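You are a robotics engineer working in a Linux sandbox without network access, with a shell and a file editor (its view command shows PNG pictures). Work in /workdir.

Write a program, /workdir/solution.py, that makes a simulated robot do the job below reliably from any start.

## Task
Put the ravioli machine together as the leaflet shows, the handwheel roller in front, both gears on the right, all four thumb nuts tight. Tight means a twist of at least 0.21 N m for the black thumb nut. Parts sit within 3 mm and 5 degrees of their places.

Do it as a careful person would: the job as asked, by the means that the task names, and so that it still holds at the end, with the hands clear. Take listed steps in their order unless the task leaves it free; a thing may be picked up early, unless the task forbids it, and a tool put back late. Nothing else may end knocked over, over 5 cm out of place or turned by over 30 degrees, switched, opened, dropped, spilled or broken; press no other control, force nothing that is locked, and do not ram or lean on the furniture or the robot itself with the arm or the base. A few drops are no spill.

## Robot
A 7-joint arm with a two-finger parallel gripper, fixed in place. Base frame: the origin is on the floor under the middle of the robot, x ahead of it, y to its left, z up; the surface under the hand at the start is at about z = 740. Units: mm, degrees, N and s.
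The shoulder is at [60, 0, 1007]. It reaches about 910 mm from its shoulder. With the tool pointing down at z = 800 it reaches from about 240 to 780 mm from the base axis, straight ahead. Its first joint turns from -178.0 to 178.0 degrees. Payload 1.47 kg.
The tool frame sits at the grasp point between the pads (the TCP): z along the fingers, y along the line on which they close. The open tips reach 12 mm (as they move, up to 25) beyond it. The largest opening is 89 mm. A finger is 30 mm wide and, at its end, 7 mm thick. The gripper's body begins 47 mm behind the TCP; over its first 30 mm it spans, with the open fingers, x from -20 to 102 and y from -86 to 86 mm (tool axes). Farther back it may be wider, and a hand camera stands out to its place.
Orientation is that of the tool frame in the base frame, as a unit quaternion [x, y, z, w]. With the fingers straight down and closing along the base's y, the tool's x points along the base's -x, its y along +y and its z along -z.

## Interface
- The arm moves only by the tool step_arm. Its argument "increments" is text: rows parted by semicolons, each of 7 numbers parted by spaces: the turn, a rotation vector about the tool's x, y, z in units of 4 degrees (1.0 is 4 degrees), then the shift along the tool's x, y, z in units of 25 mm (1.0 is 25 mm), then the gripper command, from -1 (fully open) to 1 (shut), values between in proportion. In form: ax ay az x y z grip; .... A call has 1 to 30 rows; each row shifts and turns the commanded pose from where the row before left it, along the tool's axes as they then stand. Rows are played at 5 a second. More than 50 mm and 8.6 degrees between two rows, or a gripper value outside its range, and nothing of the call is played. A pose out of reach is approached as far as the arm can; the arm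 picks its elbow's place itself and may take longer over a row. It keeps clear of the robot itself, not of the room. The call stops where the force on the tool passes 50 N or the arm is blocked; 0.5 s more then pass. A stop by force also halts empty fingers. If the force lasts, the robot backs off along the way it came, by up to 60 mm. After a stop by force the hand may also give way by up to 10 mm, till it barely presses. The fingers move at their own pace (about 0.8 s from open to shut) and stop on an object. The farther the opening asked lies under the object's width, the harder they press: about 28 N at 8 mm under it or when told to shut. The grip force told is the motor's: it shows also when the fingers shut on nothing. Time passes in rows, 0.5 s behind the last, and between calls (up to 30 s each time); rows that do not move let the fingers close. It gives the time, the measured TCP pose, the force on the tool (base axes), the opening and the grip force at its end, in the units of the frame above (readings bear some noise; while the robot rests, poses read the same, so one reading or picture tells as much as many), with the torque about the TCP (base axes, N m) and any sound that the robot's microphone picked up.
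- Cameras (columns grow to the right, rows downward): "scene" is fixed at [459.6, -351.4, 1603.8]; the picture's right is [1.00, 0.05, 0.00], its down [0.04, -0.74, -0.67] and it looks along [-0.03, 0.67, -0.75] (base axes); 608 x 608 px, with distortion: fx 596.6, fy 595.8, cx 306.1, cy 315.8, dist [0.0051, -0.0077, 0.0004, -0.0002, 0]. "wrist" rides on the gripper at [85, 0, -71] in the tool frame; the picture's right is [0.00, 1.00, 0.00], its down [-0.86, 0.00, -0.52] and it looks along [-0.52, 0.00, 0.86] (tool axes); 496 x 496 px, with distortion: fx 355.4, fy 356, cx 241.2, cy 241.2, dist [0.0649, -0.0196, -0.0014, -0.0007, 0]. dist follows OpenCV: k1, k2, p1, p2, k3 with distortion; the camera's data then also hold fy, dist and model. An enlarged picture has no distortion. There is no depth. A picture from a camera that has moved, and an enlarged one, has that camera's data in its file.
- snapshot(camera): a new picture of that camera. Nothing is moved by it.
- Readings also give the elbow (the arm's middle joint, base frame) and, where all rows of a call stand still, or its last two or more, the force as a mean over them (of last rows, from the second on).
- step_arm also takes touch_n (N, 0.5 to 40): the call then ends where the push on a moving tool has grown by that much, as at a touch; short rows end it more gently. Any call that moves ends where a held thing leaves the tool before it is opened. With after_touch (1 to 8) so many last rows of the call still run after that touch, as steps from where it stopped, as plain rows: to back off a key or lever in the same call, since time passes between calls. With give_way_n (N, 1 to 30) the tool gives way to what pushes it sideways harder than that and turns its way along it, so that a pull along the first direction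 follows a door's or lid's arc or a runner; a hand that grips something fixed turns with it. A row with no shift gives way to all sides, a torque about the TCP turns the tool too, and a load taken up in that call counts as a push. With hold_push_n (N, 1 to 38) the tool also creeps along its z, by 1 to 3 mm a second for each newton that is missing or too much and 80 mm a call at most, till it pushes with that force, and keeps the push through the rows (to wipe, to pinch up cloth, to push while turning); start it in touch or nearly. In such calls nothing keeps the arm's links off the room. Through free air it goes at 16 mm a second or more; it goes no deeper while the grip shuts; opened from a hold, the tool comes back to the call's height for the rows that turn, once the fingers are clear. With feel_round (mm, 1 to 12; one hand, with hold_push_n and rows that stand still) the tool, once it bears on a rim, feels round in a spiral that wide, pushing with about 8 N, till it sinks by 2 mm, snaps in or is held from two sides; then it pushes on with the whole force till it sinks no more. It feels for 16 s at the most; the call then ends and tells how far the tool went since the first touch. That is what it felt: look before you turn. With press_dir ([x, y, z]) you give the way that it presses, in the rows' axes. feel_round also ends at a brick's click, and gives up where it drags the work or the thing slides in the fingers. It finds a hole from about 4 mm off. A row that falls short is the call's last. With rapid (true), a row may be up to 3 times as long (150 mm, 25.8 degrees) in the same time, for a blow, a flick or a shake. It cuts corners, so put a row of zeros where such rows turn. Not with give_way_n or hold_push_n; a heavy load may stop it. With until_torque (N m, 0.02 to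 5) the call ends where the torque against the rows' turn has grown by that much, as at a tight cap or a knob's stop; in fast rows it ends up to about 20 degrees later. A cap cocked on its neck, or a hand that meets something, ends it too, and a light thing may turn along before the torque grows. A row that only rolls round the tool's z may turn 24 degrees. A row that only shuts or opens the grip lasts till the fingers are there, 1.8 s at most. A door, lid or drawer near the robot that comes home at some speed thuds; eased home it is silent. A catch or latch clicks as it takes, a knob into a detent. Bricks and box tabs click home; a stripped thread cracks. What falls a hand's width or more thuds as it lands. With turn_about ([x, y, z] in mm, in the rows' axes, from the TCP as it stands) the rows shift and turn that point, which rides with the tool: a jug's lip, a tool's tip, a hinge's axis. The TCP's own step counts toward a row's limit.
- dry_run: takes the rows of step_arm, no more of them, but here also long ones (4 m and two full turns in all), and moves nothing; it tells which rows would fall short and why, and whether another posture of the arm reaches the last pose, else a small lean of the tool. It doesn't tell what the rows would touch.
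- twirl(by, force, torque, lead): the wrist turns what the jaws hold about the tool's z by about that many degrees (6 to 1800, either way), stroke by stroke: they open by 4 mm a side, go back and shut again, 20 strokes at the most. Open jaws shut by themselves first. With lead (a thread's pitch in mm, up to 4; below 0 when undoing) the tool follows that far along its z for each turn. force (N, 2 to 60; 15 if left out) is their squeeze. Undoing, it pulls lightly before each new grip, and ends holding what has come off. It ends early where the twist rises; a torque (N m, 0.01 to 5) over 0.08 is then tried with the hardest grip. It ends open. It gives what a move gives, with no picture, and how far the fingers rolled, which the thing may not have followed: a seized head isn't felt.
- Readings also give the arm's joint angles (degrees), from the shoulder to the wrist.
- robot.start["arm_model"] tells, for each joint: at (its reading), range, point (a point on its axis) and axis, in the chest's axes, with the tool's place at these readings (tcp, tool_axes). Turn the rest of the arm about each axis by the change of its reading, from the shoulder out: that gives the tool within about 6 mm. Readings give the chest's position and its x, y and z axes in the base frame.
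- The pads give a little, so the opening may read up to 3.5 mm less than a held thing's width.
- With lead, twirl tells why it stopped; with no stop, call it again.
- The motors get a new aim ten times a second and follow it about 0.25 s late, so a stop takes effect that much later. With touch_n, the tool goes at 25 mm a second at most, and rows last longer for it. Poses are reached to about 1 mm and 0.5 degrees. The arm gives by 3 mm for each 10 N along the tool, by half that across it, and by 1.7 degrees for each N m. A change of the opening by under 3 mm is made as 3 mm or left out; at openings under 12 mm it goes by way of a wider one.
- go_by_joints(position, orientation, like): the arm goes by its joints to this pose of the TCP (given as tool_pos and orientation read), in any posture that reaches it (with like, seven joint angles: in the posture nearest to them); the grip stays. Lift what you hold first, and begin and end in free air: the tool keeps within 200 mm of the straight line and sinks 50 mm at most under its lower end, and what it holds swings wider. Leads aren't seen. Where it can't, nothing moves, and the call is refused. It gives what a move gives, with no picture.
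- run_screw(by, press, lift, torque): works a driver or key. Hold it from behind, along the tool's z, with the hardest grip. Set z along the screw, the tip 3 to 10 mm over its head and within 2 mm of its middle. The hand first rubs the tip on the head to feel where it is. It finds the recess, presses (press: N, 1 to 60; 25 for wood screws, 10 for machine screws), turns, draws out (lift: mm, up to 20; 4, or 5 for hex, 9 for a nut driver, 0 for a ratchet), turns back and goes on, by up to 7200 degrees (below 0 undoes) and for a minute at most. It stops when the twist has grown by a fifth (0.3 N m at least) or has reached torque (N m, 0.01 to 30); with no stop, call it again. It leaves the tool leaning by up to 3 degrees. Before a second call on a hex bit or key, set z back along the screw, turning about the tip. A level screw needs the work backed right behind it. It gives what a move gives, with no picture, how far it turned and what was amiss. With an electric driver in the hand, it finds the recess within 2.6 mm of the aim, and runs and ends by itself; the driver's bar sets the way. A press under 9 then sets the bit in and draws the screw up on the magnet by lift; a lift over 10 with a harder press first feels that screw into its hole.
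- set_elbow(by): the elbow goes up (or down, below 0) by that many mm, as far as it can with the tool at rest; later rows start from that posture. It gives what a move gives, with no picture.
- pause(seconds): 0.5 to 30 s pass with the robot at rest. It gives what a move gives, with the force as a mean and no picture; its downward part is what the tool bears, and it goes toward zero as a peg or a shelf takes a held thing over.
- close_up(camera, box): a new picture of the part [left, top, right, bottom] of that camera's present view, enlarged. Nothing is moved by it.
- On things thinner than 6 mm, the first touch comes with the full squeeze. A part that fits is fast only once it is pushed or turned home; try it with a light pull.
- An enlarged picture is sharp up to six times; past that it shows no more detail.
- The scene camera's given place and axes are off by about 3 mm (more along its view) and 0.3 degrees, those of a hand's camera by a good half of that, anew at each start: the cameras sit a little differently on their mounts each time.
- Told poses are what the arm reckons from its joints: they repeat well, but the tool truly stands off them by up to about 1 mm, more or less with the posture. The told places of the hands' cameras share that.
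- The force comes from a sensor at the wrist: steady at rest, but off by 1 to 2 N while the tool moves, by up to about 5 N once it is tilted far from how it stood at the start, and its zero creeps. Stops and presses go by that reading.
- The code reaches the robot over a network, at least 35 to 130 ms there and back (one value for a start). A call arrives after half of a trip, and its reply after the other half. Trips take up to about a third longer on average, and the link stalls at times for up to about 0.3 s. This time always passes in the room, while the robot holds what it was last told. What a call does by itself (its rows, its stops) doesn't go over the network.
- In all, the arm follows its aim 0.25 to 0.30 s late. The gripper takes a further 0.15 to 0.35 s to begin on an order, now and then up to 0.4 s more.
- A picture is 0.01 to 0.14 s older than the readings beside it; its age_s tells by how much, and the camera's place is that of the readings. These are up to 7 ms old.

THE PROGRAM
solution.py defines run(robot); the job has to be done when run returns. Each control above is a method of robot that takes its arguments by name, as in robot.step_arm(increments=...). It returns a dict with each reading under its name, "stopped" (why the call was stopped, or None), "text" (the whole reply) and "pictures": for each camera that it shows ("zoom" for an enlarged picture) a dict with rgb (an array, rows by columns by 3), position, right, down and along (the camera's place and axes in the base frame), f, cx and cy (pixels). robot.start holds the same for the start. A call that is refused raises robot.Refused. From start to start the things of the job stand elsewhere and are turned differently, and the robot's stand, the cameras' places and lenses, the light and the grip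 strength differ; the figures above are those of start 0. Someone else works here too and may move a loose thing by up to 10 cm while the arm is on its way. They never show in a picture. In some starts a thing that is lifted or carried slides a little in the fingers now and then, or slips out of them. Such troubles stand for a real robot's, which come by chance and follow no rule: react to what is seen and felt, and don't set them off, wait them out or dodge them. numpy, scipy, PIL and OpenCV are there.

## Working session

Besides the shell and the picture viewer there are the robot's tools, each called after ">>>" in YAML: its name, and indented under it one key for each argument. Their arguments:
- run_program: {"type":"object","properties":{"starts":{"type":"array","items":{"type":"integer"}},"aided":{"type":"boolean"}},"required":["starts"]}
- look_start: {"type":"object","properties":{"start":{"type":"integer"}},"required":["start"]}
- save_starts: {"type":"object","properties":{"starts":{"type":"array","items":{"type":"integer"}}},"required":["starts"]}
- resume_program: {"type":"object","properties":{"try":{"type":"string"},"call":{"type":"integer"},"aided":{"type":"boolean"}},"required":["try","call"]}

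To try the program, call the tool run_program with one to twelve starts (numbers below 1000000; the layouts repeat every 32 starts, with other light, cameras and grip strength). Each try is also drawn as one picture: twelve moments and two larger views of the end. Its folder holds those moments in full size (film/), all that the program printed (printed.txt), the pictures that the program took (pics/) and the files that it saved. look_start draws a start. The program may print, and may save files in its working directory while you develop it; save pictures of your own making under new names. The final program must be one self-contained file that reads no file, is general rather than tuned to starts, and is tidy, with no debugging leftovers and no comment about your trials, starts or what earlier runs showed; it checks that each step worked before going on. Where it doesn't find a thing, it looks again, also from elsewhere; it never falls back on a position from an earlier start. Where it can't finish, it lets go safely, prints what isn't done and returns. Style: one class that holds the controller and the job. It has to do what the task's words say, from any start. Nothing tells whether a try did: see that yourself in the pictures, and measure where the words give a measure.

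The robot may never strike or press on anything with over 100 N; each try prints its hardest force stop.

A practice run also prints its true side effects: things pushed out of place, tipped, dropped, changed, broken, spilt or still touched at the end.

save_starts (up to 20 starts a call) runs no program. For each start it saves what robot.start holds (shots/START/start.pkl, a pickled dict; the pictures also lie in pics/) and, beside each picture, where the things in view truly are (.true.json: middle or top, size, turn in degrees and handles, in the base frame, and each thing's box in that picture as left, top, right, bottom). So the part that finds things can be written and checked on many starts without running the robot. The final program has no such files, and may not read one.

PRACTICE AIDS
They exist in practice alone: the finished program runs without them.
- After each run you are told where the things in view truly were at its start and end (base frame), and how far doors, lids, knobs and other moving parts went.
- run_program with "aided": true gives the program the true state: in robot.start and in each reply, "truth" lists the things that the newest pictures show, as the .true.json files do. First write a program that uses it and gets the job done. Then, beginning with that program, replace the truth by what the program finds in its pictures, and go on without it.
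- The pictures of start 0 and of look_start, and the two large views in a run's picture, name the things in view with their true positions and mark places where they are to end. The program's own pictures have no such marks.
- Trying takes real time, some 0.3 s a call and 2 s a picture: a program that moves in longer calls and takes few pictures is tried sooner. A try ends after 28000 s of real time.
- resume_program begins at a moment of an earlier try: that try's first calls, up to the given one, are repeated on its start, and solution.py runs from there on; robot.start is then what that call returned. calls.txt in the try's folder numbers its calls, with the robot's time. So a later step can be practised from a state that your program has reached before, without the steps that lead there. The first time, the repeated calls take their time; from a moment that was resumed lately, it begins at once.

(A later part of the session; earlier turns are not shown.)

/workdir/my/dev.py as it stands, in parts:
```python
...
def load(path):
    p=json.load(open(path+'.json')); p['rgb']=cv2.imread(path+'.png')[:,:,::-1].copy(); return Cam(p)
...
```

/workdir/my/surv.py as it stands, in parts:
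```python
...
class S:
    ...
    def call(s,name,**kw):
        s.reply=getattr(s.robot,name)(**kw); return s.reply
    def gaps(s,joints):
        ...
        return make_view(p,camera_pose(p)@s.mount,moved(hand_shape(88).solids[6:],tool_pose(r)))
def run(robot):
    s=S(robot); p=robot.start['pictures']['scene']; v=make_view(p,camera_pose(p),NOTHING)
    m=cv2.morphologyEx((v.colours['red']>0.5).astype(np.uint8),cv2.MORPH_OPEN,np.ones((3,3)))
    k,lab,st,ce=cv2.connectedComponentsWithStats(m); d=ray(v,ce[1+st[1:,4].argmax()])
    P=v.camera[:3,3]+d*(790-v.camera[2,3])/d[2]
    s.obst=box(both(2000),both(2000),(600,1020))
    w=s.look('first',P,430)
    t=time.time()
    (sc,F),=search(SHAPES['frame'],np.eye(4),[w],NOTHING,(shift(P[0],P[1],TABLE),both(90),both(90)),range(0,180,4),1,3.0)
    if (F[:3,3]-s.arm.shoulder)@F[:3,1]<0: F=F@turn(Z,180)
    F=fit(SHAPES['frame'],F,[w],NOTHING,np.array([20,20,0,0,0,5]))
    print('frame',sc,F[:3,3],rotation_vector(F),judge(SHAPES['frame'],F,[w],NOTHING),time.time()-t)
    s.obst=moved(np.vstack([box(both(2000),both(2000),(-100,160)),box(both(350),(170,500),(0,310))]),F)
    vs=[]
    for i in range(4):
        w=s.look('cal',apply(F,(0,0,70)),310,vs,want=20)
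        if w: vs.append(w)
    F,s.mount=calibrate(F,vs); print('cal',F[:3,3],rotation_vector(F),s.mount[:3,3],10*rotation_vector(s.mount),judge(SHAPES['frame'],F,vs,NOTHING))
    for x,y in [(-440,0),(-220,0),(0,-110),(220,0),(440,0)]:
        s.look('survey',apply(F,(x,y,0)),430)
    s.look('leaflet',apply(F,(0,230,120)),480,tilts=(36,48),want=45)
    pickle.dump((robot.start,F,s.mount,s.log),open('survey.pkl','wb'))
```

>>> run_program:
  starts: [0,1,2,3]
  aided: true

```text
start 0: the program crashed; ended at 2 s after 2 calls; force stops 0; side effects: none; picture: runs/014_start0/film.png
truly, at the start (base frame, mm): white lower bearing middle [93.0, 587.0, 751.0], turned -107.0 degrees; blue upper bearing middle [166.0, 387.0, 751.0], turned -83.0 degrees; blue upper bearing middle [6.0, 636.0, 751.0], turned -54.0 degrees; white lower bearing middle [14.0, 748.0, 751.0], turned 5.0 degrees; blue upper bearing middle [213.0, 555.0, 751.0], turned 25.0 degrees; white lower bearing middle [61.0, 515.0, 751.0], turned 107.0 degrees; handwheel roller middle [201.0, 660.0, 776.0], turned -44.0 degrees; plain roller middle [267.0, 708.0, 776.0], turned -44.0 degrees; catch pan middle [602.0, 72.0, 750.0], turned -54.0 degrees; yellow finger guard middle [665.0, 202.0, 771.0], turned -52.0 degrees; clamp bar middle [429.0, 281.0, 754.0], turned 58.0 degrees; yellow finger guard middle [696.0, 227.0, 771.0], turned -52.0 degrees; clamp bar middle [531.0, 181.0, 754.0], turned -54.0 degrees; filling hopper middle [626.0, 422.0, 772.0], turned 133.0 degrees; black thumb nut middle [190.0, 500.0, 749.0], turned -165.0 degrees; black thumb nut middle [243.0, 391.0, 749.0], turned -70.0 degrees
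truly, at the end (base frame, mm): white lower bearing middle [93.0, 587.0, 751.0], turned -107.0 degrees; blue upper bearing middle [166.0, 387.0, 751.0], turned -83.0 degrees; white lower bearing middle [305.0, 518.0, 751.0], turned 175.0 degrees; blue upper bearing middle [6.0, 636.0, 751.0], turned -54.0 degrees; white lower bearing middle [14.0, 748.0, 751.0], turned 5.0 degrees; blue upper bearing middle [213.0, 555.0, 751.0], turned 25.0 degrees; white lower bearing middle [61.0, 515.0, 751.0], turned 107.0 degrees; blue upper bearing middle [319.0, 765.0, 751.0], turned -55.0 degrees; handwheel roller middle [201.0, 660.0, 776.0], turned -44.0 degrees; plain roller middle [267.0, 708.0, 776.0], turned -44.0 degrees; catch pan middle [602.0, 72.0, 750.0], turned -54.0 degrees; yellow finger guard middle [665.0, 202.0, 771.0], turned -52.0 degrees; clamp bar middle [429.0, 281.0, 754.0], turned 58.0 degrees; yellow finger guard middle [696.0, 227.0, 771.0], turned -52.0 degrees; clamp bar middle [531.0, 181.0, 754.0], turned -54.0 degrees; filling hopper middle [626.0, 422.0, 772.0], turned 133.0 degrees
Traceback (most recent call last):
  File "/workdir/my/surv.py", line 42, in run
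    w=s.look('first',P,430)
  File "/workdir/my/surv.py", line 33, in look
    print(name,'tilt',tilt[i],'cost %.1f'%cost[i],q[i],np.array(r['joint angles'])-q[i],'dt %.1f'%tt,'settle %.2f %.2f'%apart(a,tool_pose(r)),'err %.2f %.2f'%apart(P[i],tool_pose(r)),r['stopped'])
                                                                ~^^^^^^^^^^^^^^^^
KeyError: 'joint angles'

start 1: the program crashed; ended at 3 s after 2 calls; force stops 0; side effects: none; picture: runs/014_start1/film.png
truly, at the start (base frame, mm): white lower bearing middle [486.0, 477.0, 751.0], turned 143.0 degrees; blue upper bearing middle [734.0, 256.0, 751.0], turned -87.0 degrees; white lower bearing middle [372.0, 297.0, 751.0], turned -150.0 degrees; blue upper bearing middle [685.0, 148.0, 751.0], turned -27.0 degrees; white lower bearing middle [533.0, 200.0, 751.0], turned 180.0 degrees; blue upper bearing middle [376.0, 469.0, 751.0], turned 99.0 degrees; white lower bearing middle [383.0, 377.0, 751.0], turned 151.0 degrees; blue upper bearing middle [455.0, 385.0, 751.0], turned 96.0 degrees; handwheel roller middle [555.0, 357.0, 776.0], turned -90.0 degrees; plain roller middle [635.0, 342.0, 776.0], turned -90.0 degrees; catch pan middle [434.0, -371.0, 750.0], turned -164.0 degrees; yellow finger guard middle [552.0, -199.0, 771.0], turned -87.0 degrees; clamp bar middle [443.0, -119.0, 754.0], turned -78.0 degrees; yellow finger guard middle [592.0, -197.0, 771.0], turned -87.0 degrees; clamp bar middle [413.0, -211.0, 754.0], turned -84.0 degrees; filling hopper middle [744.0, -263.0, 772.0], turned 75.0 degrees
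truly, at the end (base frame, mm): white lower bearing middle [486.0, 477.0, 751.0], turned 143.0 degrees; blue upper bearing middle [734.0, 256.0, 751.0], turned -87.0 degrees; white lower bearing middle [372.0, 297.0, 751.0], turned -150.0 degrees; blue upper bearing middle [685.0, 148.0, 751.0], turned -27.0 degrees; white lower bearing middle [533.0, 200.0, 751.0], turned 180.0 degrees; blue upper bearing middle [376.0, 469.0, 751.0], turned 99.0 degrees; white lower bearing middle [383.0, 377.0, 751.0], turned 151.0 degrees; blue upper bearing middle [455.0, 385.0, 751.0], turned 96.0 degrees; handwheel roller middle [555.0, 357.0, 776.0], turned -90.0 degrees; plain roller middle [635.0, 342.0, 776.0], turned -90.0 degrees; catch pan middle [434.0, -371.0, 750.0], turned -164.0 degrees; yellow finger guard middle [552.0, -199.0, 771.0], turned -87.0 degrees; clamp bar middle [443.0, -119.0, 754.0], turned -78.0 degrees; yellow finger guard middle [592.0, -197.0, 771.0], turned -87.0 degrees; clamp bar middle [413.0, -211.0, 754.0], turned -84.0 degrees; filling hopper middle [744.0, -263.0, 772.0], turned 75.0 degrees
Traceback (most recent call last):
  File "/workdir/my/surv.py", line 42, in run
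    w=s.look('first',P,430)
  File "/workdir/my/surv.py", line 33, in look
    print(name,'tilt',tilt[i],'cost %.1f'%cost[i],q[i],np.array(r['joint angles'])-q[i],'dt %.1f'%tt,'settle %.2f %.2f'%apart(a,tool_pose(r)),'err %.2f %.2f'%apart(P[i],tool_pose(r)),r['stopped'])
                                                                ~^^^^^^^^^^^^^^^^
KeyError: 'joint angles'

start 2: the program crashed; ended at 2 s after 2 calls; force stops 0; side effects: none; picture: runs/014_start2/film.png
truly, at the start (base frame, mm): white lower bearing middle [146.0, 460.0, 751.0], turned -90.0 degrees; blue upper bearing middle [189.0, 774.0, 751.0], turned -9.0 degrees; white lower bearing middle [236.0, 586.0, 751.0], turned -163.0 degrees; blue upper bearing middle [247.0, 487.0, 751.0], turned -19.0 degrees; white lower bearing middle [347.0, 488.0, 751.0], turned 145.0 degrees; blue upper bearing middle [395.0, 453.0, 751.0], turned -136.0 degrees; white lower bearing middle [560.0, 531.0, 751.0], turned 80.0 degrees; blue upper bearing middle [144.0, 596.0, 751.0], turned -85.0 degrees; handwheel roller middle [366.0, 600.0, 776.0], turned -35.0 degrees; plain roller middle [424.0, 657.0, 776.0], turned -35.0 degrees; catch pan middle [694.0, 23.0, 750.0], turned 171.0 degrees; yellow finger guard middle [731.0, 183.0, 771.0], turned -60.0 degrees; clamp bar middle [518.0, 239.0, 754.0], turned -129.0 degrees; yellow finger guard middle [765.0, 203.0, 771.0], turned -60.0 degrees; clamp bar middle [568.0, 128.0, 754.0], turned -46.0 degrees; filling hopper middle [880.0, 287.0, 772.0], turned 60.0 degrees
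truly, at the end (base frame, mm): white lower bearing middle [146.0, 460.0, 751.0], turned -90.0 degrees; blue upper bearing middle [189.0, 774.0, 751.0], turned -9.0 degrees; blue upper bearing middle [247.0, 487.0, 751.0], turned -19.0 degrees; white lower bearing middle [347.0, 488.0, 751.0], turned 145.0 degrees; blue upper bearing middle [395.0, 453.0, 751.0], turned -136.0 degrees; white lower bearing middle [560.0, 531.0, 751.0], turned 80.0 degrees; handwheel roller middle [366.0, 600.0, 776.0], turned -35.0 degrees; plain roller middle [424.0, 657.0, 776.0], turned -35.0 degrees; catch pan middle [694.0, 23.0, 750.0], turned 171.0 degrees; yellow finger guard middle [731.0, 183.0, 771.0], turned -60.0 degrees; clamp bar middle [518.0, 239.0, 754.0], turned -129.0 degrees; yellow finger guard middle [765.0, 203.0, 771.0], turned -60.0 degrees; clamp bar middle [568.0, 128.0, 754.0], turned -46.0 degrees; filling hopper middle [880.0, 287.0, 772.0], turned 60.0 degrees; black thumb nut middle [373.0, 373.0, 749.0], turned -68.0 degrees; black thumb nut middle [381.0, 303.0, 749.0], turned -110.0 degrees
Traceback (most recent call last):
  File "/workdir/my/surv.py", line 42, in run
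    w=s.look('first',P,430)
  File "/workdir/my/surv.py", line 33, in look
    print(name,'tilt',tilt[i],'cost %.1f'%cost[i],q[i],np.array(r['joint angles'])-q[i],'dt %.1f'%tt,'settle %.2f %.2f'%apart(a,tool_pose(r)),'err %.2f %.2f'%apart(P[i],tool_pose(r)),r['stopped'])
                                                                ~^^^^^^^^^^^^^^^^
KeyError: 'joint angles'

start 3: the program crashed; ended at 2 s after 2 calls; force stops 0; side effects: none; picture: runs/014_start3/film.png
truly, at the start (base frame, mm): white lower bearing middle [145.0, 779.0, 751.0], turned -20.0 degrees; blue upper bearing middle [177.0, 470.0, 751.0], turned 124.0 degrees; white lower bearing middle [360.0, 541.0, 751.0], turned -148.0 degrees; blue upper bearing middle [53.0, 710.0, 751.0], turned 129.0 degrees; white lower bearing middle [212.0, 540.0, 751.0], turned -75.0 degrees; blue upper bearing middle [136.0, 527.0, 751.0], turned -145.0 degrees; white lower bearing middle [0.0, 512.0, 751.0], turned -174.0 degrees; blue upper bearing middle [217.0, 416.0, 751.0], turned -145.0 degrees; handwheel roller middle [220.0, 630.0, 776.0], turned -45.0 degrees; plain roller middle [287.0, 676.0, 776.0], turned -45.0 degrees; catch pan middle [587.0, 30.0, 750.0], turned -50.0 degrees; yellow finger guard middle [597.0, 173.0, 771.0], turned -45.0 degrees; clamp bar middle [431.0, 198.0, 754.0], turned -60.0 degrees; yellow finger guard middle [626.0, 202.0, 771.0], turned -45.0 degrees; clamp bar middle [464.0, 135.0, 754.0], turned -45.0 degrees; filling hopper middle [629.0, 285.0, 772.0], turned -42.0 degrees
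truly, at the end (base frame, mm): white lower bearing middle [145.0, 779.0, 751.0], turned -20.0 degrees; blue upper bearing middle [177.0, 470.0, 751.0], turned 124.0 degrees; white lower bearing middle [360.0, 541.0, 751.0], turned -148.0 degrees; blue upper bearing middle [53.0, 710.0, 751.0], turned 129.0 degrees; white lower bearing middle [212.0, 540.0, 751.0], turned -75.0 degrees; blue upper bearing middle [136.0, 527.0, 751.0], turned -145.0 degrees; white lower bearing middle [0.0, 512.0, 751.0], turned -174.0 degrees; blue upper bearing middle [217.0, 416.0, 751.0], turned -145.0 degrees; handwheel roller middle [220.0, 630.0, 776.0], turned -45.0 degrees; plain roller middle [287.0, 676.0, 776.0], turned -45.0 degrees; catch pan middle [587.0, 30.0, 750.0], turned -50.0 degrees; yellow finger guard middle [597.0, 173.0, 771.0], turned -45.0 degrees; clamp bar middle [431.0, 198.0, 754.0], turned -60.0 degrees; yellow finger guard middle [626.0, 202.0, 771.0], turned -45.0 degrees; clamp bar middle [464.0, 135.0, 754.0], turned -45.0 degrees; filling hopper middle [629.0, 285.0, 772.0], turned -42.0 degrees
Traceback (most recent call last):
  File "/workdir/my/surv.py", line 42, in run
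    w=s.look('first',P,430)
  File "/workdir/my/surv.py", line 33, in look
    print(name,'tilt',tilt[i],'cost %.1f'%cost[i],q[i],np.array(r['joint angles'])-q[i],'dt %.1f'%tt,'settle %.2f %.2f'%apart(a,tool_pose(r)),'err %.2f %.2f'%apart(P[i],tool_pose(r)),r['stopped'])
                                                                ~^^^^^^^^^^^^^^^^
KeyError: 'joint angles'
```

```bash
ls /workdir/runs
```

```text
002_start2
004_start6
005_start6
006_start3
007_start3
008_start6
009_start6
010_start6
011_start6
012_start6
013_start6
014_start0
014_start1
014_start2
014_start3
```

```bash
cd /workdir; python3 - <<'E'
s=open('my/surv.py').read()
s=s.replace("s.reply=getattr(s.robot,name)(**kw); return s.reply","s.reply={**s.reply,**getattr(s.robot,name)(**kw)}; return s.reply")
s=s.replace("def run(robot):\n","def run(robot):\n    print('wall',time.time()%10000)\n")
s+="    print('wall',time.time()%10000)\n"
open('my/surv.py','w').write(s)
E
cat > my/mock0.py <<'E'
import sys; sys.path.insert(0,'/workdir/my')
from surv import *
import os; os.chdir('/tmp')
class R:
    class Refused(Exception): pass
    start=pickle.load(open('/workdir/shots/0/start.pkl','rb'))
    def go_by_joints(s,position,orientation,like): return {'tool_pos':position,'orientation':orientation,'joint angles':like,'time_s':1,'stopped':None}
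    def snapshot(s,camera): return {'pictures':s.start['pictures']}
run(R())
E
python3 my/mock0.py
```

```text
wall 4892.382237434387
first tilt 0 cost 0.8 [ 30.1   8.4   0.   88.1  31.4  84.4 -93.4] [0. 0. 0. 0. 0. 0. 0.] dt 1.0 settle 0.00 0.00 err 0.00 0.00 None
frame 0.64185923 [422.4 421.8 740. ] [ -0.   -0.  -45.2] namespace(edges=np.float64(0.7410305382491091), colour=np.float64(0.9361248618515674), seen=0.5629251700680272) 0.2624959945678711
cal tilt 24 cost 0.8 [ 26.8  24.6   0.   86.   39.2  78.3 -67.8] [0. 0. 0. 0. 0. 0. 0.] dt 0.0 settle 0.00 0.00 err 0.00 0.00 None
cal tilt 24 cost 0.8 [ 33.4  12.8   0.  100.1  29.9  60.8 -34.4] [0. 0. 0. 0. 0. 0. 0.] dt 0.0 settle 0.00 0.00 err 0.00 0.00 None
cal tilt 24 cost 0.6 [ 33.4  12.8   0.  100.1  29.9  60.8 -34.4] [0. 0. 0. 0. 0. 0. 0.] dt 0.0 settle 0.00 0.00 err 0.00 0.00 None
cal tilt 24 cost 0.6 [ 33.4  12.8   0.  100.1  29.9  60.8 -34.4] [0. 0. 0. 0. 0. 0. 0.] dt 0.0 settle 0.00 0.00 err 0.00 0.00 None
cal [422.5 421.5 740. ] [ -0.    0.  -45.2] [ 0.  -1.3  2.1] [-1.1  0.4  0.2] namespace(edges=np.float64(0.7230671017752275), colour=np.float64(0.9382688270941607), seen=2.251700680272109)
survey tilt 0 cost 0.4 [85.  21.7  0.  84.9  3.8 42.4 -7.2] [0. 0. 0. 0. 0. 0. 0.] dt 0.0 settle 0.00 0.00 err 0.00 0.00 None
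survey tilt 0 cost 0.3 [ 72.3  -2.    0.  115.1 -10.8  36.8  19.1] [0. 0. 0. 0. 0. 0. 0.] dt 0.0 settle 0.00 0.00 err 0.00 0.00 None
survey tilt 0 cost 0.4 [ 46.7 -35.7   0.  144.6  10.3  41.1 -19.3] [0. 0. 0. 0. 0. 0. 0.] dt 0.0 settle 0.00 0.00 err 0.00 0.00 None
survey tilt 0 cost 0.2 [ 26.3  -8.5   0.  122.5   3.2  34.9  -5.9] [0. 0. 0. 0. 0. 0. 0.] dt 0.0 settle 0.00 0.00 err 0.00 0.00 None
survey tilt 0 cost 0.2 [10.9 10.8  0.  99.7 -9.1 39.2 16.4] [0. 0. 0. 0. 0. 0. 0.] dt 0.0 settle 0.00 0.00 err 0.00 0.00 None
leaflet tilt 48 cost 0.8 [ 30.4  -5.4   0.  113.9  17.9  33.8  60.3] [0. 0. 0. 0. 0. 0. 0.] dt 0.0 settle 0.00 0.00 err 0.00 0.00 None
wall 4893.779165029526
```

>>> run_program:
  starts: [0,1,2,3]
  aided: true

```text
start 0: the program ran to its end; ended at 27 s after 22 calls; force stops 0; side effects: none; picture: runs/015_start0/film.png
truly, at the start (base frame, mm): white lower bearing middle [93.0, 587.0, 751.0], turned -107.0 degrees; blue upper bearing middle [166.0, 387.0, 751.0], turned -83.0 degrees; blue upper bearing middle [6.0, 636.0, 751.0], turned -54.0 degrees; white lower bearing middle [14.0, 748.0, 751.0], turned 5.0 degrees; blue upper bearing middle [213.0, 555.0, 751.0], turned 25.0 degrees; white lower bearing middle [61.0, 515.0, 751.0], turned 107.0 degrees; handwheel roller middle [201.0, 660.0, 776.0], turned -44.0 degrees; plain roller middle [267.0, 708.0, 776.0], turned -44.0 degrees; catch pan middle [602.0, 72.0, 750.0], turned -54.0 degrees; yellow finger guard middle [665.0, 202.0, 771.0], turned -52.0 degrees; clamp bar middle [429.0, 281.0, 754.0], turned 58.0 degrees; yellow finger guard middle [696.0, 227.0, 771.0], turned -52.0 degrees; clamp bar middle [531.0, 181.0, 754.0], turned -54.0 degrees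; filling hopper middle [626.0, 422.0, 772.0], turned 133.0 degrees; black thumb nut middle [190.0, 500.0, 749.0], turned -165.0 degrees; black thumb nut middle [243.0, 391.0, 749.0], turned -70.0 degrees
truly, at the end (base frame, mm): white lower bearing middle [93.0, 587.0, 751.0], turned -107.0 degrees; blue upper bearing middle [166.0, 387.0, 751.0], turned -83.0 degrees; blue upper bearing middle [6.0, 636.0, 751.0], turned -54.0 degrees; white lower bearing middle [14.0, 748.0, 751.0], turned 5.0 degrees; blue upper bearing middle [213.0, 555.0, 751.0], turned 25.0 degrees; white lower bearing middle [61.0, 515.0, 751.0], turned 107.0 degrees; blue upper bearing middle [319.0, 765.0, 751.0], turned -55.0 degrees; handwheel roller middle [201.0, 660.0, 776.0], turned -44.0 degrees; plain roller middle [267.0, 708.0, 776.0], turned -44.0 degrees; catch pan middle [602.0, 72.0, 750.0], turned -54.0 degrees; yellow finger guard middle [665.0, 202.0, 771.0], turned -52.0 degrees; clamp bar middle [429.0, 281.0, 754.0], turned 58.0 degrees; yellow finger guard middle [696.0, 227.0, 771.0], turned -52.0 degrees; clamp bar middle [531.0, 181.0, 754.0], turned -54.0 degrees; filling hopper middle [626.0, 422.0, 772.0], turned 133.0 degrees; black thumb nut middle [190.0, 500.0, 749.0], turned -165.0 degrees
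wall 4930.026880741119
first tilt 0 cost 0.8 [ 30.1   8.4   0.   88.1  31.4  84.4 -93.4] [ 0.6 -0.1 -0.6  0.1 -0.1 -0.2  0.2] dt 1.9 settle 0.00 0.00 err 0.61 0.35 None
frame 1.090132 [422.2 424.5 740. ] [ -0.   -0.  -45.2] namespace(edges=np.float64(0.7864560542491474), colour=np.float64(0.9599328497691957), seen=1.0595238095238095) 0.2888946533203125
cal tilt 24 cost 0.8 [ 27.   24.8   0.   85.7  39.2  78.2 -67.6] [ 1.7  0.2 -2.3 -0.2  1.1  0.5 -0.6] dt 1.9 settle 0.00 0.00 err 0.84 0.09 None
cal tilt 24 cost 1.8 [  47.9   -0.2    0.   113.2   14.8   59.  -112.2] [-7.5 -0.3  7.4  0.3  0.2 -0.3 -0.4] dt 2.0 settle 0.00 0.00 err 0.58 0.39 None
cal tilt 24 cost 2.8 [ 71.2  32.1   0.   73.8 -37.1  86.7  70.8] [-0.2  0.1  0.5 -0.1 -0.3  0.2  0.2] dt 4.7 settle 0.00 0.00 err 0.60 0.12 None
cal tilt 24 cost 2.8 [ 52.8   0.3   0.  112.  -15.9  62.3 122.7] [ 6.1 -0.1 -6.   0.1  0.  -0.1  0.1] dt 2.3 settle 0.00 0.00 err 0.31 0.10 None
cal [423.4 424.  740. ] [ -0.    0.  -45.2] [ 1.5  0.8 -2.2] [ 0.1 -0.1 -0.7] namespace(edges=np.float64(0.49710790808016403), colour=np.float64(0.9013051575889834), seen=4.207482993197279)
survey tilt 0 cost 0.8 [ 91.1  25.8   0.   77.4 -20.1  51.3  40.1] [-1.1  0.1  1.4 -0.4 -0.6  0.3  0.2] dt 3.2 settle 0.00 0.00 err 0.60 0.18 None
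survey tilt 0 cost 0.3 [ 72.3  -1.5   0.  114.6 -10.8  36.8  19.1] [ 1.  -0.1 -1.1  0.1 -0.  -0.1 -0.4] dt 2.0 settle 0.00 0.00 err 0.86 0.27 None
survey tilt 0 cost 0.4 [ 46.9 -35.2   0.  144.3  10.2  40.9 -19.1] [ 0.1 -0.3  0.1  0.2  0.  -0.4  0.1] dt 1.9 settle 0.00 0.00 err 0.25 0.37 None
survey tilt 0 cost 0.2 [ 26.6  -8.1   0.  122.1   3.   34.9  -5.5] [ 3.8 -0.1 -3.6 -0.1 -1.   0.2  0.7] dt 2.4 settle 0.00 0.00 err 1.06 0.12 None
survey tilt 0 cost 0.2 [11.2 11.1  0.  99.2 -9.3 39.3 16.7] [ 0.6  0.1 -0.7 -0.3  0.6  0.7 -0.5] dt 1.6 settle 0.00 0.00 err 0.83 0.45 None
leaflet tilt 48 cost 0.9 [ 30.6  -5.    0.  113.6  17.7  33.7  60.7] [-9.1 -0.1  8.7 -0.2  1.7  0.3 -1.4] dt 2.7 settle 0.00 0.00 err 1.70 0.07 None
wall 4970.482652187347

start 1: the program ran to its end; ended at 27 s after 22 calls; force stops 0; side effects: none; picture: runs/015_start1/film.png
truly, at the start (base frame, mm): white lower bearing middle [486.0, 477.0, 751.0], turned 143.0 degrees; blue upper bearing middle [734.0, 256.0, 751.0], turned -87.0 degrees; white lower bearing middle [372.0, 297.0, 751.0], turned -150.0 degrees; blue upper bearing middle [685.0, 148.0, 751.0], turned -27.0 degrees; white lower bearing middle [533.0, 200.0, 751.0], turned 180.0 degrees; blue upper bearing middle [376.0, 469.0, 751.0], turned 99.0 degrees; white lower bearing middle [383.0, 377.0, 751.0], turned 151.0 degrees; blue upper bearing middle [455.0, 385.0, 751.0], turned 96.0 degrees; handwheel roller middle [555.0, 357.0, 776.0], turned -90.0 degrees; plain roller middle [635.0, 342.0, 776.0], turned -90.0 degrees; catch pan middle [434.0, -371.0, 750.0], turned -164.0 degrees; yellow finger guard middle [552.0, -199.0, 771.0], turned -87.0 degrees; clamp bar middle [443.0, -119.0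, 754.0], turned -78.0 degrees; yellow finger guard middle [592.0, -197.0, 771.0], turned -87.0 degrees; clamp bar middle [413.0, -211.0, 754.0], turned -84.0 degrees; filling hopper middle [744.0, -263.0, 772.0], turned 75.0 degrees
truly, at the end (base frame, mm): white lower bearing middle [486.0, 477.0, 751.0], turned 143.0 degrees; blue upper bearing middle [734.0, 256.0, 751.0], turned -87.0 degrees; white lower bearing middle [372.0, 297.0, 751.0], turned -150.0 degrees; blue upper bearing middle [685.0, 148.0, 751.0], turned -27.0 degrees; blue upper bearing middle [376.0, 469.0, 751.0], turned 99.0 degrees; white lower bearing middle [383.0, 377.0, 751.0], turned 151.0 degrees; blue upper bearing middle [455.0, 385.0, 751.0], turned 96.0 degrees; handwheel roller middle [555.0, 357.0, 776.0], turned -90.0 degrees; plain roller middle [635.0, 342.0, 776.0], turned -90.0 degrees; catch pan middle [434.0, -371.0, 750.0], turned -164.0 degrees; yellow finger guard middle [552.0, -199.0, 771.0], turned -87.0 degrees; clamp bar middle [443.0, -119.0, 754.0], turned -78.0 degrees; yellow finger guard middle [592.0, -197.0, 771.0], turned -87.0 degrees; clamp bar middle [413.0, -211.0, 754.0], turned -84.0 degrees; filling hopper middle [744.0, -263.0, 772.0], turned 75.0 degrees; black thumb nut middle [464.0, 225.0, 749.0], turned -38.0 degrees
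wall 4930.391718864441
first tilt 0 cost 0.8 [ -2.7 -24.9   0.  127.3  20.6  52.6 -41.7] [ 1.2 -0.1 -1.1  0.2 -0.4 -0.4  0.5] dt 2.6 settle 0.00 0.00 err 0.89 0.28 None
frame 1.0607159 [548.2  52.1 740. ] [ -0.    0.  -90.2] namespace(edges=np.float64(0.7644009579008785), colour=np.float64(0.9306197234265848), seen=1.0748299319727892) 0.30735349655151367
cal tilt 24 cost 0.6 [ 19.2 -15.8   0.  135.4 -23.6  39.3  -0.9] [-0.3 -0.   0.3 -0.   0.1 -0.  -0. ] dt 2.2 settle 0.00 0.00 err 0.55 0.14 None
cal tilt 24 cost 1.3 [  1.2 -12.2   0.  127.5  -4.8  50.   67. ] [ 1.9 -0.1 -1.9  0.  -0.6  0.   0.4] dt 2.4 settle 0.00 0.00 err 0.43 0.09 None
cal tilt 24 cost 3.9 [ -8.6  23.6   0.   81.7  25.2  86.5 -67.1] [-1.6  0.   2.  -0.1 -0.8 -0.   0.4] dt 3.6 settle 0.00 0.00 err 0.60 0.19 None
cal tilt 36 cost 3.7 [  17.5   -8.3    0.   121.6   -4.9   64.5 -115.5] [-0.  -0.1  0.   0.1  0.1 -0.  -0.1] dt 2.0 settle 0.00 0.00 err 0.45 0.12 None
cal [549.8  49.9 740. ] [ -0.    0.  -90.2] [ 2.4 -0.9 -0.8] [-1.3  0.1 -0.6] namespace(edges=np.float64(0.296778656448211), colour=np.float64(0.8292790325635682), seen=4.522108843537415)
survey tilt 0 cost 0.7 [ 35.2  23.9   0.   77.9  28.5  62.3 -64.7] [-2.2 -0.2  2.7  0.5 -1.2 -0.8  0.5] dt 3.1 settle 0.00 0.00 err 0.80 0.25 None
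survey tilt 0 cost 0.4 [ 28.5 -12.8   0.  126.6   1.4  35.2  -2.5] [-0.5  0.1  0.5 -0.1 -0.   0.2  0.1] dt 3.0 settle 0.00 0.00 err 0.80 0.18 None
survey tilt 0 cost 1.0 [ -3.8 -47.3   0.  149.5  21.1  53.2 -42.9] [ 0.7 -0.  -0.7  0.2 -0.3 -0.4  0. ] dt 1.9 settle 0.00 0.00 err 0.57 0.38 None
survey tilt 0 cost 0.4 [-24.8 -19.1   0.  131.1  19.3  41.  -36.4] [-0.2  0.2  0.  -0.4  0.2  0.5 -0.2] dt 1.6 settle 0.00 0.00 err 1.09 0.38 None
survey tilt 0 cost 0.2 [-40.5  -0.    0.  112.8   9.1  36.9 -16.3] [ 5.3  0.2 -5.4 -0.2  0.1  0.2 -0.3] dt 1.6 settle 0.00 0.00 err 1.07 0.18 None
leaflet tilt 48 cost 0.9 [ 28.  -10.1   0.  117.  -28.8  40.6 -41.9] [-0.5 -0.1  0.4  0.1  0.1 -0.2 -0. ] dt 3.1 settle 0.00 0.00 err 0.82 0.09 None
wall 4974.61860537529

start 2: the program ran to its end; ended at 26 s after 22 calls; force stops 0; side effects: none; picture: runs/015_start2/film.png
truly, at the start (base frame, mm): white lower bearing middle [146.0, 460.0, 751.0], turned -90.0 degrees; blue upper bearing middle [189.0, 774.0, 751.0], turned -9.0 degrees; white lower bearing middle [236.0, 586.0, 751.0], turned -163.0 degrees; blue upper bearing middle [247.0, 487.0, 751.0], turned -19.0 degrees; white lower bearing middle [347.0, 488.0, 751.0], turned 145.0 degrees; blue upper bearing middle [395.0, 453.0, 751.0], turned -136.0 degrees; white lower bearing middle [560.0, 531.0, 751.0], turned 80.0 degrees; blue upper bearing middle [144.0, 596.0, 751.0], turned -85.0 degrees; handwheel roller middle [366.0, 600.0, 776.0], turned -35.0 degrees; plain roller middle [424.0, 657.0, 776.0], turned -35.0 degrees; catch pan middle [694.0, 23.0, 750.0], turned 171.0 degrees; yellow finger guard middle [731.0, 183.0, 771.0], turned -60.0 degrees; clamp bar middle [518.0, 239.0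, 754.0], turned -129.0 degrees; yellow finger guard middle [765.0, 203.0, 771.0], turned -60.0 degrees; clamp bar middle [568.0, 128.0, 754.0], turned -46.0 degrees; filling hopper middle [880.0, 287.0, 772.0], turned 60.0 degrees
truly, at the end (base frame, mm): white lower bearing middle [146.0, 460.0, 751.0], turned -90.0 degrees; blue upper bearing middle [189.0, 774.0, 751.0], turned -9.0 degrees; white lower bearing middle [236.0, 586.0, 751.0], turned -163.0 degrees; blue upper bearing middle [247.0, 487.0, 751.0], turned -19.0 degrees; blue upper bearing middle [395.0, 453.0, 751.0], turned -136.0 degrees; white lower bearing middle [560.0, 531.0, 751.0], turned 80.0 degrees; handwheel roller middle [366.0, 600.0, 776.0], turned -35.0 degrees; plain roller middle [424.0, 657.0, 776.0], turned -35.0 degrees; catch pan middle [694.0, 23.0, 750.0], turned 171.0 degrees; yellow finger guard middle [731.0, 183.0, 771.0], turned -60.0 degrees; clamp bar middle [518.0, 239.0, 754.0], turned -129.0 degrees; yellow finger guard middle [765.0, 203.0, 771.0], turned -60.0 degrees; clamp bar middle [568.0, 128.0, 754.0], turned -46.0 degrees; filling hopper middle [880.0, 287.0, 772.0], turned 60.0 degrees; black thumb nut middle [373.0, 373.0, 749.0], turned -68.0 degrees; black thumb nut middle [381.0, 303.0, 749.0], turned -110.0 degrees
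wall 4924.847469806671
first tilt 0 cost 0.6 [ 33.8  -4.7   0.  109.2  17.8  48.4 -34.9] [-0.4  0.1  0.1 -0.4  0.1  0.5 -0.3] dt 2.1 settle 0.00 0.00 err 1.85 0.20 None
frame 1.0754243 [530.  391.2 740. ] [ -0.    0.  -45.3] namespace(edges=np.float64(0.7580254375373888), colour=np.float64(0.9549351025473102), seen=1.0782312925170068) 0.28400278091430664
cal tilt 24 cost 0.6 [31.8 24.7  0.  80.8 12.  63.8  0.8] [-0.7 -0.   0.9  0.1 -0.4 -0.   0.3] dt 1.9 settle 0.00 0.00 err 0.47 0.18 None
cal tilt 24 cost 1.6 [ 41.7  28.1   0.   72.    7.3  80.3 -94.6] [ 0.8  0.  -1.2 -0.   0.6 -0.  -0.2] dt 2.9 settle 0.00 0.00 err 0.35 0.14 None
cal tilt 24 cost 3.0 [ 41.2   9.6   0.  101.3 -14.4  60.9 110.6] [ 4.7 -0.1 -5.   0.3  0.8 -0.4 -0.5] dt 5.0 settle 0.00 0.00 err 0.39 0.21 None
cal tilt 24 cost 5.1 [ 60.6  35.2   0.   70.1 -39.1  80.9  62.4] [-1.3  0.   2.1 -0.1 -1.3  0.6  0.7] dt 1.9 settle 0.00 0.00 err 0.12 0.19 None
cal [530.9 388.2 740. ] [ -0.   -0.  -45.1] [ 1.4  1.3 -2. ] [-0.5  1.2 -0.1] namespace(edges=np.float64(0.36566583721593576), colour=np.float64(0.8606158885020851), seen=4.380952380952381)
survey tilt 0 cost 0.4 [ 80.5  19.3   0.   87.6 -15.1  44.6  28.6] [ 1.   0.2 -1.2 -0.3  0.7  0.2 -0.3] dt 2.3 settle 0.00 0.00 err 0.87 0.27 None
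survey tilt 0 cost 0.2 [ 59.7   0.4   0.  112.8   0.1  35.6  -0.3] [ 3.9  0.2 -3.9 -0.3 -0.1  0.   0.2] dt 2.3 settle 0.00 0.00 err 1.14 0.21 None
survey tilt 0 cost 0.2 [ 40.6 -24.3   0.  136.5  -9.1  37.3  16.3] [ 0.7  0.2 -0.8 -0.3 -0.2  0.3  0.1] dt 1.4 settle 0.00 0.00 err 1.04 0.27 None
survey tilt 0 cost 0.3 [ 18.3   8.3   0.  102.9   9.6  38.5 -17.7] [ 4.6  0.2 -4.9 -0.5  1.   0.6 -0.6] dt 1.8 settle 0.00 0.00 err 0.61 0.38 None
survey tilt 0 cost 0.3 [ 6.6 33.5  0.  66.9 -4.6 48.6  8.7] [ 0.1  0.1 -0.2 -0.1  0.4 -0.  -0.2] dt 1.7 settle 0.00 0.00 err 0.64 0.30 None
leaflet tilt 48 cost 0.8 [21.6 11.   0.  93.6 23.9 40.5 49.8] [-1.4  0.2  1.6 -0.3 -0.5  0.1  0.2] dt 2.6 settle 0.00 0.00 err 0.88 0.16 None
wall 4964.933266878128

start 3: the program ran to its end; ended at 28 s after 22 calls; force stops 0; side effects: none; picture: runs/015_start3/film.png
truly, at the start (base frame, mm): white lower bearing middle [145.0, 779.0, 751.0], turned -20.0 degrees; blue upper bearing middle [177.0, 470.0, 751.0], turned 124.0 degrees; white lower bearing middle [360.0, 541.0, 751.0], turned -148.0 degrees; blue upper bearing middle [53.0, 710.0, 751.0], turned 129.0 degrees; white lower bearing middle [212.0, 540.0, 751.0], turned -75.0 degrees; blue upper bearing middle [136.0, 527.0, 751.0], turned -145.0 degrees; white lower bearing middle [0.0, 512.0, 751.0], turned -174.0 degrees; blue upper bearing middle [217.0, 416.0, 751.0], turned -145.0 degrees; handwheel roller middle [220.0, 630.0, 776.0], turned -45.0 degrees; plain roller middle [287.0, 676.0, 776.0], turned -45.0 degrees; catch pan middle [587.0, 30.0, 750.0], turned -50.0 degrees; yellow finger guard middle [597.0, 173.0, 771.0], turned -45.0 degrees; clamp bar middle [431.0, 198.0, 754.0],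 turned -60.0 degrees; yellow finger guard middle [626.0, 202.0, 771.0], turned -45.0 degrees; clamp bar middle [464.0, 135.0, 754.0], turned -45.0 degrees; filling hopper middle [629.0, 285.0, 772.0], turned -42.0 degrees
truly, at the end (base frame, mm): white lower bearing middle [145.0, 779.0, 751.0], turned -20.0 degrees; blue upper bearing middle [177.0, 470.0, 751.0], turned 124.0 degrees; white lower bearing middle [360.0, 541.0, 751.0], turned -148.0 degrees; blue upper bearing middle [53.0, 710.0, 751.0], turned 129.0 degrees; white lower bearing middle [212.0, 540.0, 751.0], turned -75.0 degrees; blue upper bearing middle [136.0, 527.0, 751.0], turned -145.0 degrees; white lower bearing middle [0.0, 512.0, 751.0], turned -174.0 degrees; blue upper bearing middle [217.0, 416.0, 751.0], turned -145.0 degrees; handwheel roller middle [220.0, 630.0, 776.0], turned -45.0 degrees; plain roller middle [287.0, 676.0, 776.0], turned -45.0 degrees; catch pan middle [587.0, 30.0, 750.0], turned -50.0 degrees; yellow finger guard middle [597.0, 173.0, 771.0], turned -45.0 degrees; clamp bar middle [431.0, 198.0, 754.0], turned -60.0 degrees; yellow finger guard middle [626.0, 202.0, 771.0], turned -45.0 degrees; clamp bar middle [464.0, 135.0, 754.0], turned -45.0 degrees; filling hopper middle [629.0, 285.0, 772.0], turned -42.0 degrees
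wall 4930.6374361515045
first tilt 0 cost 0.5 [ 44.7 -28.5   0.  131.4  10.8  47.4 -20.5] [-0.5  0.2  0.2 -0.3  0.5  0.3 -0.4] dt 2.3 settle 0.00 0.00 err 0.83 0.28 None
frame 1.0486275 [389.6 390.8 740. ] [ -0.   -0.  -45.3] namespace(edges=np.float64(0.6685883589989626), colour=np.float64(0.9457351425177639), seen=1.0799319727891157) 0.29949140548706055
cal tilt 24 cost 0.6 [ 58.9   4.6   0.  107.9 -13.   57.2   1.7] [-1.6  0.   1.5 -0.   0.  -0.1 -0.1] dt 2.0 settle 0.00 0.00 err 0.43 0.11 None
cal tilt 24 cost 1.6 [ 47.4   6.1   0.  102.4  -7.6  71.9  94.8] [ 5.1 -0.  -5.4 -0.   0.7 -0.1 -0.4] dt 2.8 settle 0.00 0.00 err 0.33 0.21 None
cal tilt 24 cost 3.0 [  48.2   -9.2    0.   122.8   14.9   58.4 -112. ] [ 3.7 -0.1 -3.5  0.2 -0.6 -0.5  0.7] dt 5.0 settle 0.00 0.00 err 0.40 0.22 None
cal tilt 36 cost 4.7 [ 21.5  32.1   0.   79.4  41.8  90.3 -66.3] [-0.5  0.2  0.7 -0.2 -0.3 -0.1  0.2] dt 2.1 settle 0.00 0.00 err 0.58 0.10 None
cal [389.3 388.6 740. ] [  0.   -0.  -45.1] [1.7 1.3 0.3] [-1.2 -1.8 -1.2] namespace(edges=np.float64(0.35246269082810205), colour=np.float64(0.9023604986796058), seen=4.474489795918367)
survey tilt 0 cost 0.7 [ 81.6  19.6   0.   85.7  24.1  52.  -49.5] [-2.6  0.1  3.2 -0.3 -1.5 -0.1  1. ] dt 3.3 settle 0.00 0.00 err 0.61 0.20 None
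survey tilt 0 cost 0.4 [ 67.8  -8.9   0.  121.8  18.1  39.3 -33.4] [ 2.9  0.1 -2.7 -0.2 -0.8 -0.1  0.7] dt 2.5 settle 0.00 0.00 err 0.96 0.17 None
survey tilt 0 cost 0.7 [ 33.9 -36.4   0.  141.3  29.8  60.1 -67.8] [ 0.4 -0.1 -0.2  0.  -0.4 -0.1  0.3] dt 1.7 settle 0.00 0.00 err 0.74 0.23 None
survey tilt 0 cost 0.4 [ 24.4 -17.1   0.  130.6   5.   35.5  -8.9] [-0.4  0.1  0.5 -0.1 -0.   0.1  0.1] dt 2.3 settle 0.00 0.00 err 1.02 0.29 None
survey tilt 0 cost 0.2 [  8.2   3.5   0.  108.9  -7.   36.9  12.6] [ 3.5 -0.  -3.6  0.1  0.4 -0.2 -0.3] dt 1.4 settle 0.00 0.00 err 1.15 0.07 None
leaflet tilt 48 cost 0.8 [ 29.  -14.2   0.  122.6  19.4  34.2  58.2] [-0.   0.1  0.  -0.1  0.3  0.1 -0.4] dt 2.7 settle 0.00 0.00 err 0.34 0.20 None
wall 4977.341560602188
```

```bash
cd /workdir/runs; grep -h wall 015*/printed.txt; cat 015_start0/printed.txt; grep -h -E '^(frame|cal \[)' 015*/printed.txt
```

```text
wall 4930.026880741119
wall 4970.482652187347
wall 4930.391718864441
wall 4974.61860537529
wall 4924.847469806671
wall 4964.933266878128
wall 4930.6374361515045
wall 4977.341560602188
wall 4930.026880741119
first tilt 0 cost 0.8 [ 30.1   8.4   0.   88.1  31.4  84.4 -93.4] [ 0.6 -0.1 -0.6  0.1 -0.1 -0.2  0.2] dt 1.9 settle 0.00 0.00 err 0.61 0.35 None
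frame 1.090132 [422.2 424.5 740. ] [ -0.   -0.  -45.2] namespace(edges=np.float64(0.7864560542491474), colour=np.float64(0.9599328497691957), seen=1.0595238095238095) 0.2888946533203125
cal tilt 24 cost 0.8 [ 27.   24.8   0.   85.7  39.2  78.2 -67.6] [ 1.7  0.2 -2.3 -0.2  1.1  0.5 -0.6] dt 1.9 settle 0.00 0.00 err 0.84 0.09 None
cal tilt 24 cost 1.8 [  47.9   -0.2    0.   113.2   14.8   59.  -112.2] [-7.5 -0.3  7.4  0.3  0.2 -0.3 -0.4] dt 2.0 settle 0.00 0.00 err 0.58 0.39 None
cal tilt 24 cost 2.8 [ 71.2  32.1   0.   73.8 -37.1  86.7  70.8] [-0.2  0.1  0.5 -0.1 -0.3  0.2  0.2] dt 4.7 settle 0.00 0.00 err 0.60 0.12 None
cal tilt 24 cost 2.8 [ 52.8   0.3   0.  112.  -15.9  62.3 122.7] [ 6.1 -0.1 -6.   0.1  0.  -0.1  0.1] dt 2.3 settle 0.00 0.00 err 0.31 0.10 None
cal [423.4 424.  740. ] [ -0.    0.  -45.2] [ 1.5  0.8 -2.2] [ 0.1 -0.1 -0.7] namespace(edges=np.float64(0.49710790808016403), colour=np.float64(0.9013051575889834), seen=4.207482993197279)
survey tilt 0 cost 0.8 [ 91.1  25.8   0.   77.4 -20.1  51.3  40.1] [-1.1  0.1  1.4 -0.4 -0.6  0.3  0.2] dt 3.2 settle 0.00 0.00 err 0.60 0.18 None
survey tilt 0 cost 0.3 [ 72.3  -1.5   0.  114.6 -10.8  36.8  19.1] [ 1.  -0.1 -1.1  0.1 -0.  -0.1 -0.4] dt 2.0 settle 0.00 0.00 err 0.86 0.27 None
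survey tilt 0 cost 0.4 [ 46.9 -35.2   0.  144.3  10.2  40.9 -19.1] [ 0.1 -0.3  0.1  0.2  0.  -0.4  0.1] dt 1.9 settle 0.00 0.00 err 0.25 0.37 None
survey tilt 0 cost 0.2 [ 26.6  -8.1   0.  122.1   3.   34.9  -5.5] [ 3.8 -0.1 -3.6 -0.1 -1.   0.2  0.7] dt 2.4 settle 0.00 0.00 err 1.06 0.12 None
survey tilt 0 cost 0.2 [11.2 11.1  0.  99.2 -9.3 39.3 16.7] [ 0.6  0.1 -0.7 -0.3  0.6  0.7 -0.5] dt 1.6 settle 0.00 0.00 err 0.83 0.45 None
leaflet tilt 48 cost 0.9 [ 30.6  -5.    0.  113.6  17.7  33.7  60.7] [-9.1 -0.1  8.7 -0.2  1.7  0.3 -1.4] dt 2.7 settle 0.00 0.00 err 1.70 0.07 None
wall 4970.482652187347
frame 1.090132 [422.2 424.5 740. ] [ -0.   -0.  -45.2] namespace(edges=np.float64(0.7864560542491474), colour=np.float64(0.9599328497691957), seen=1.0595238095238095) 0.2888946533203125
cal [423.4 424.  740. ] [ -0.    0.  -45.2] [ 1.5  0.8 -2.2] [ 0.1 -0.1 -0.7] namespace(edges=np.float64(0.49710790808016403), colour=np.float64(0.9013051575889834), seen=4.207482993197279)
frame 1.0607159 [548.2  52.1 740. ] [ -0.    0.  -90.2] namespace(edges=np.float64(0.7644009579008785), colour=np.float64(0.9306197234265848), seen=1.0748299319727892) 0.30735349655151367
cal [549.8  49.9 740. ] [ -0.    0.  -90.2] [ 2.4 -0.9 -0.8] [-1.3  0.1 -0.6] namespace(edges=np.float64(0.296778656448211), colour=np.float64(0.8292790325635682), seen=4.522108843537415)
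frame 1.0754243 [530.  391.2 740. ] [ -0.    0.  -45.3] namespace(edges=np.float64(0.7580254375373888), colour=np.float64(0.9549351025473102), seen=1.0782312925170068) 0.28400278091430664
cal [530.9 388.2 740. ] [ -0.   -0.  -45.1] [ 1.4  1.3 -2. ] [-0.5  1.2 -0.1] namespace(edges=np.float64(0.36566583721593576), colour=np.float64(0.8606158885020851), seen=4.380952380952381)
frame 1.0486275 [389.6 390.8 740. ] [ -0.   -0.  -45.3] namespace(edges=np.float64(0.6685883589989626), colour=np.float64(0.9457351425177639), seen=1.0799319727891157) 0.29949140548706055
cal [389.3 388.6 740. ] [  0.   -0.  -45.1] [1.7 1.3 0.3] [-1.2 -1.8 -1.2] namespace(edges=np.float64(0.35246269082810205), colour=np.float64(0.9023604986796058), seen=4.474489795918367)
```

```bash
cd /workdir; cat > solution.py <<'E'
import sys; sys.path.insert(0,'/workdir/my')
import surv, contextlib
def run(robot):
    with open('log.txt','w') as f, contextlib.redirect_stdout(f): surv.run(robot)
E
```

```text
(no output)
```

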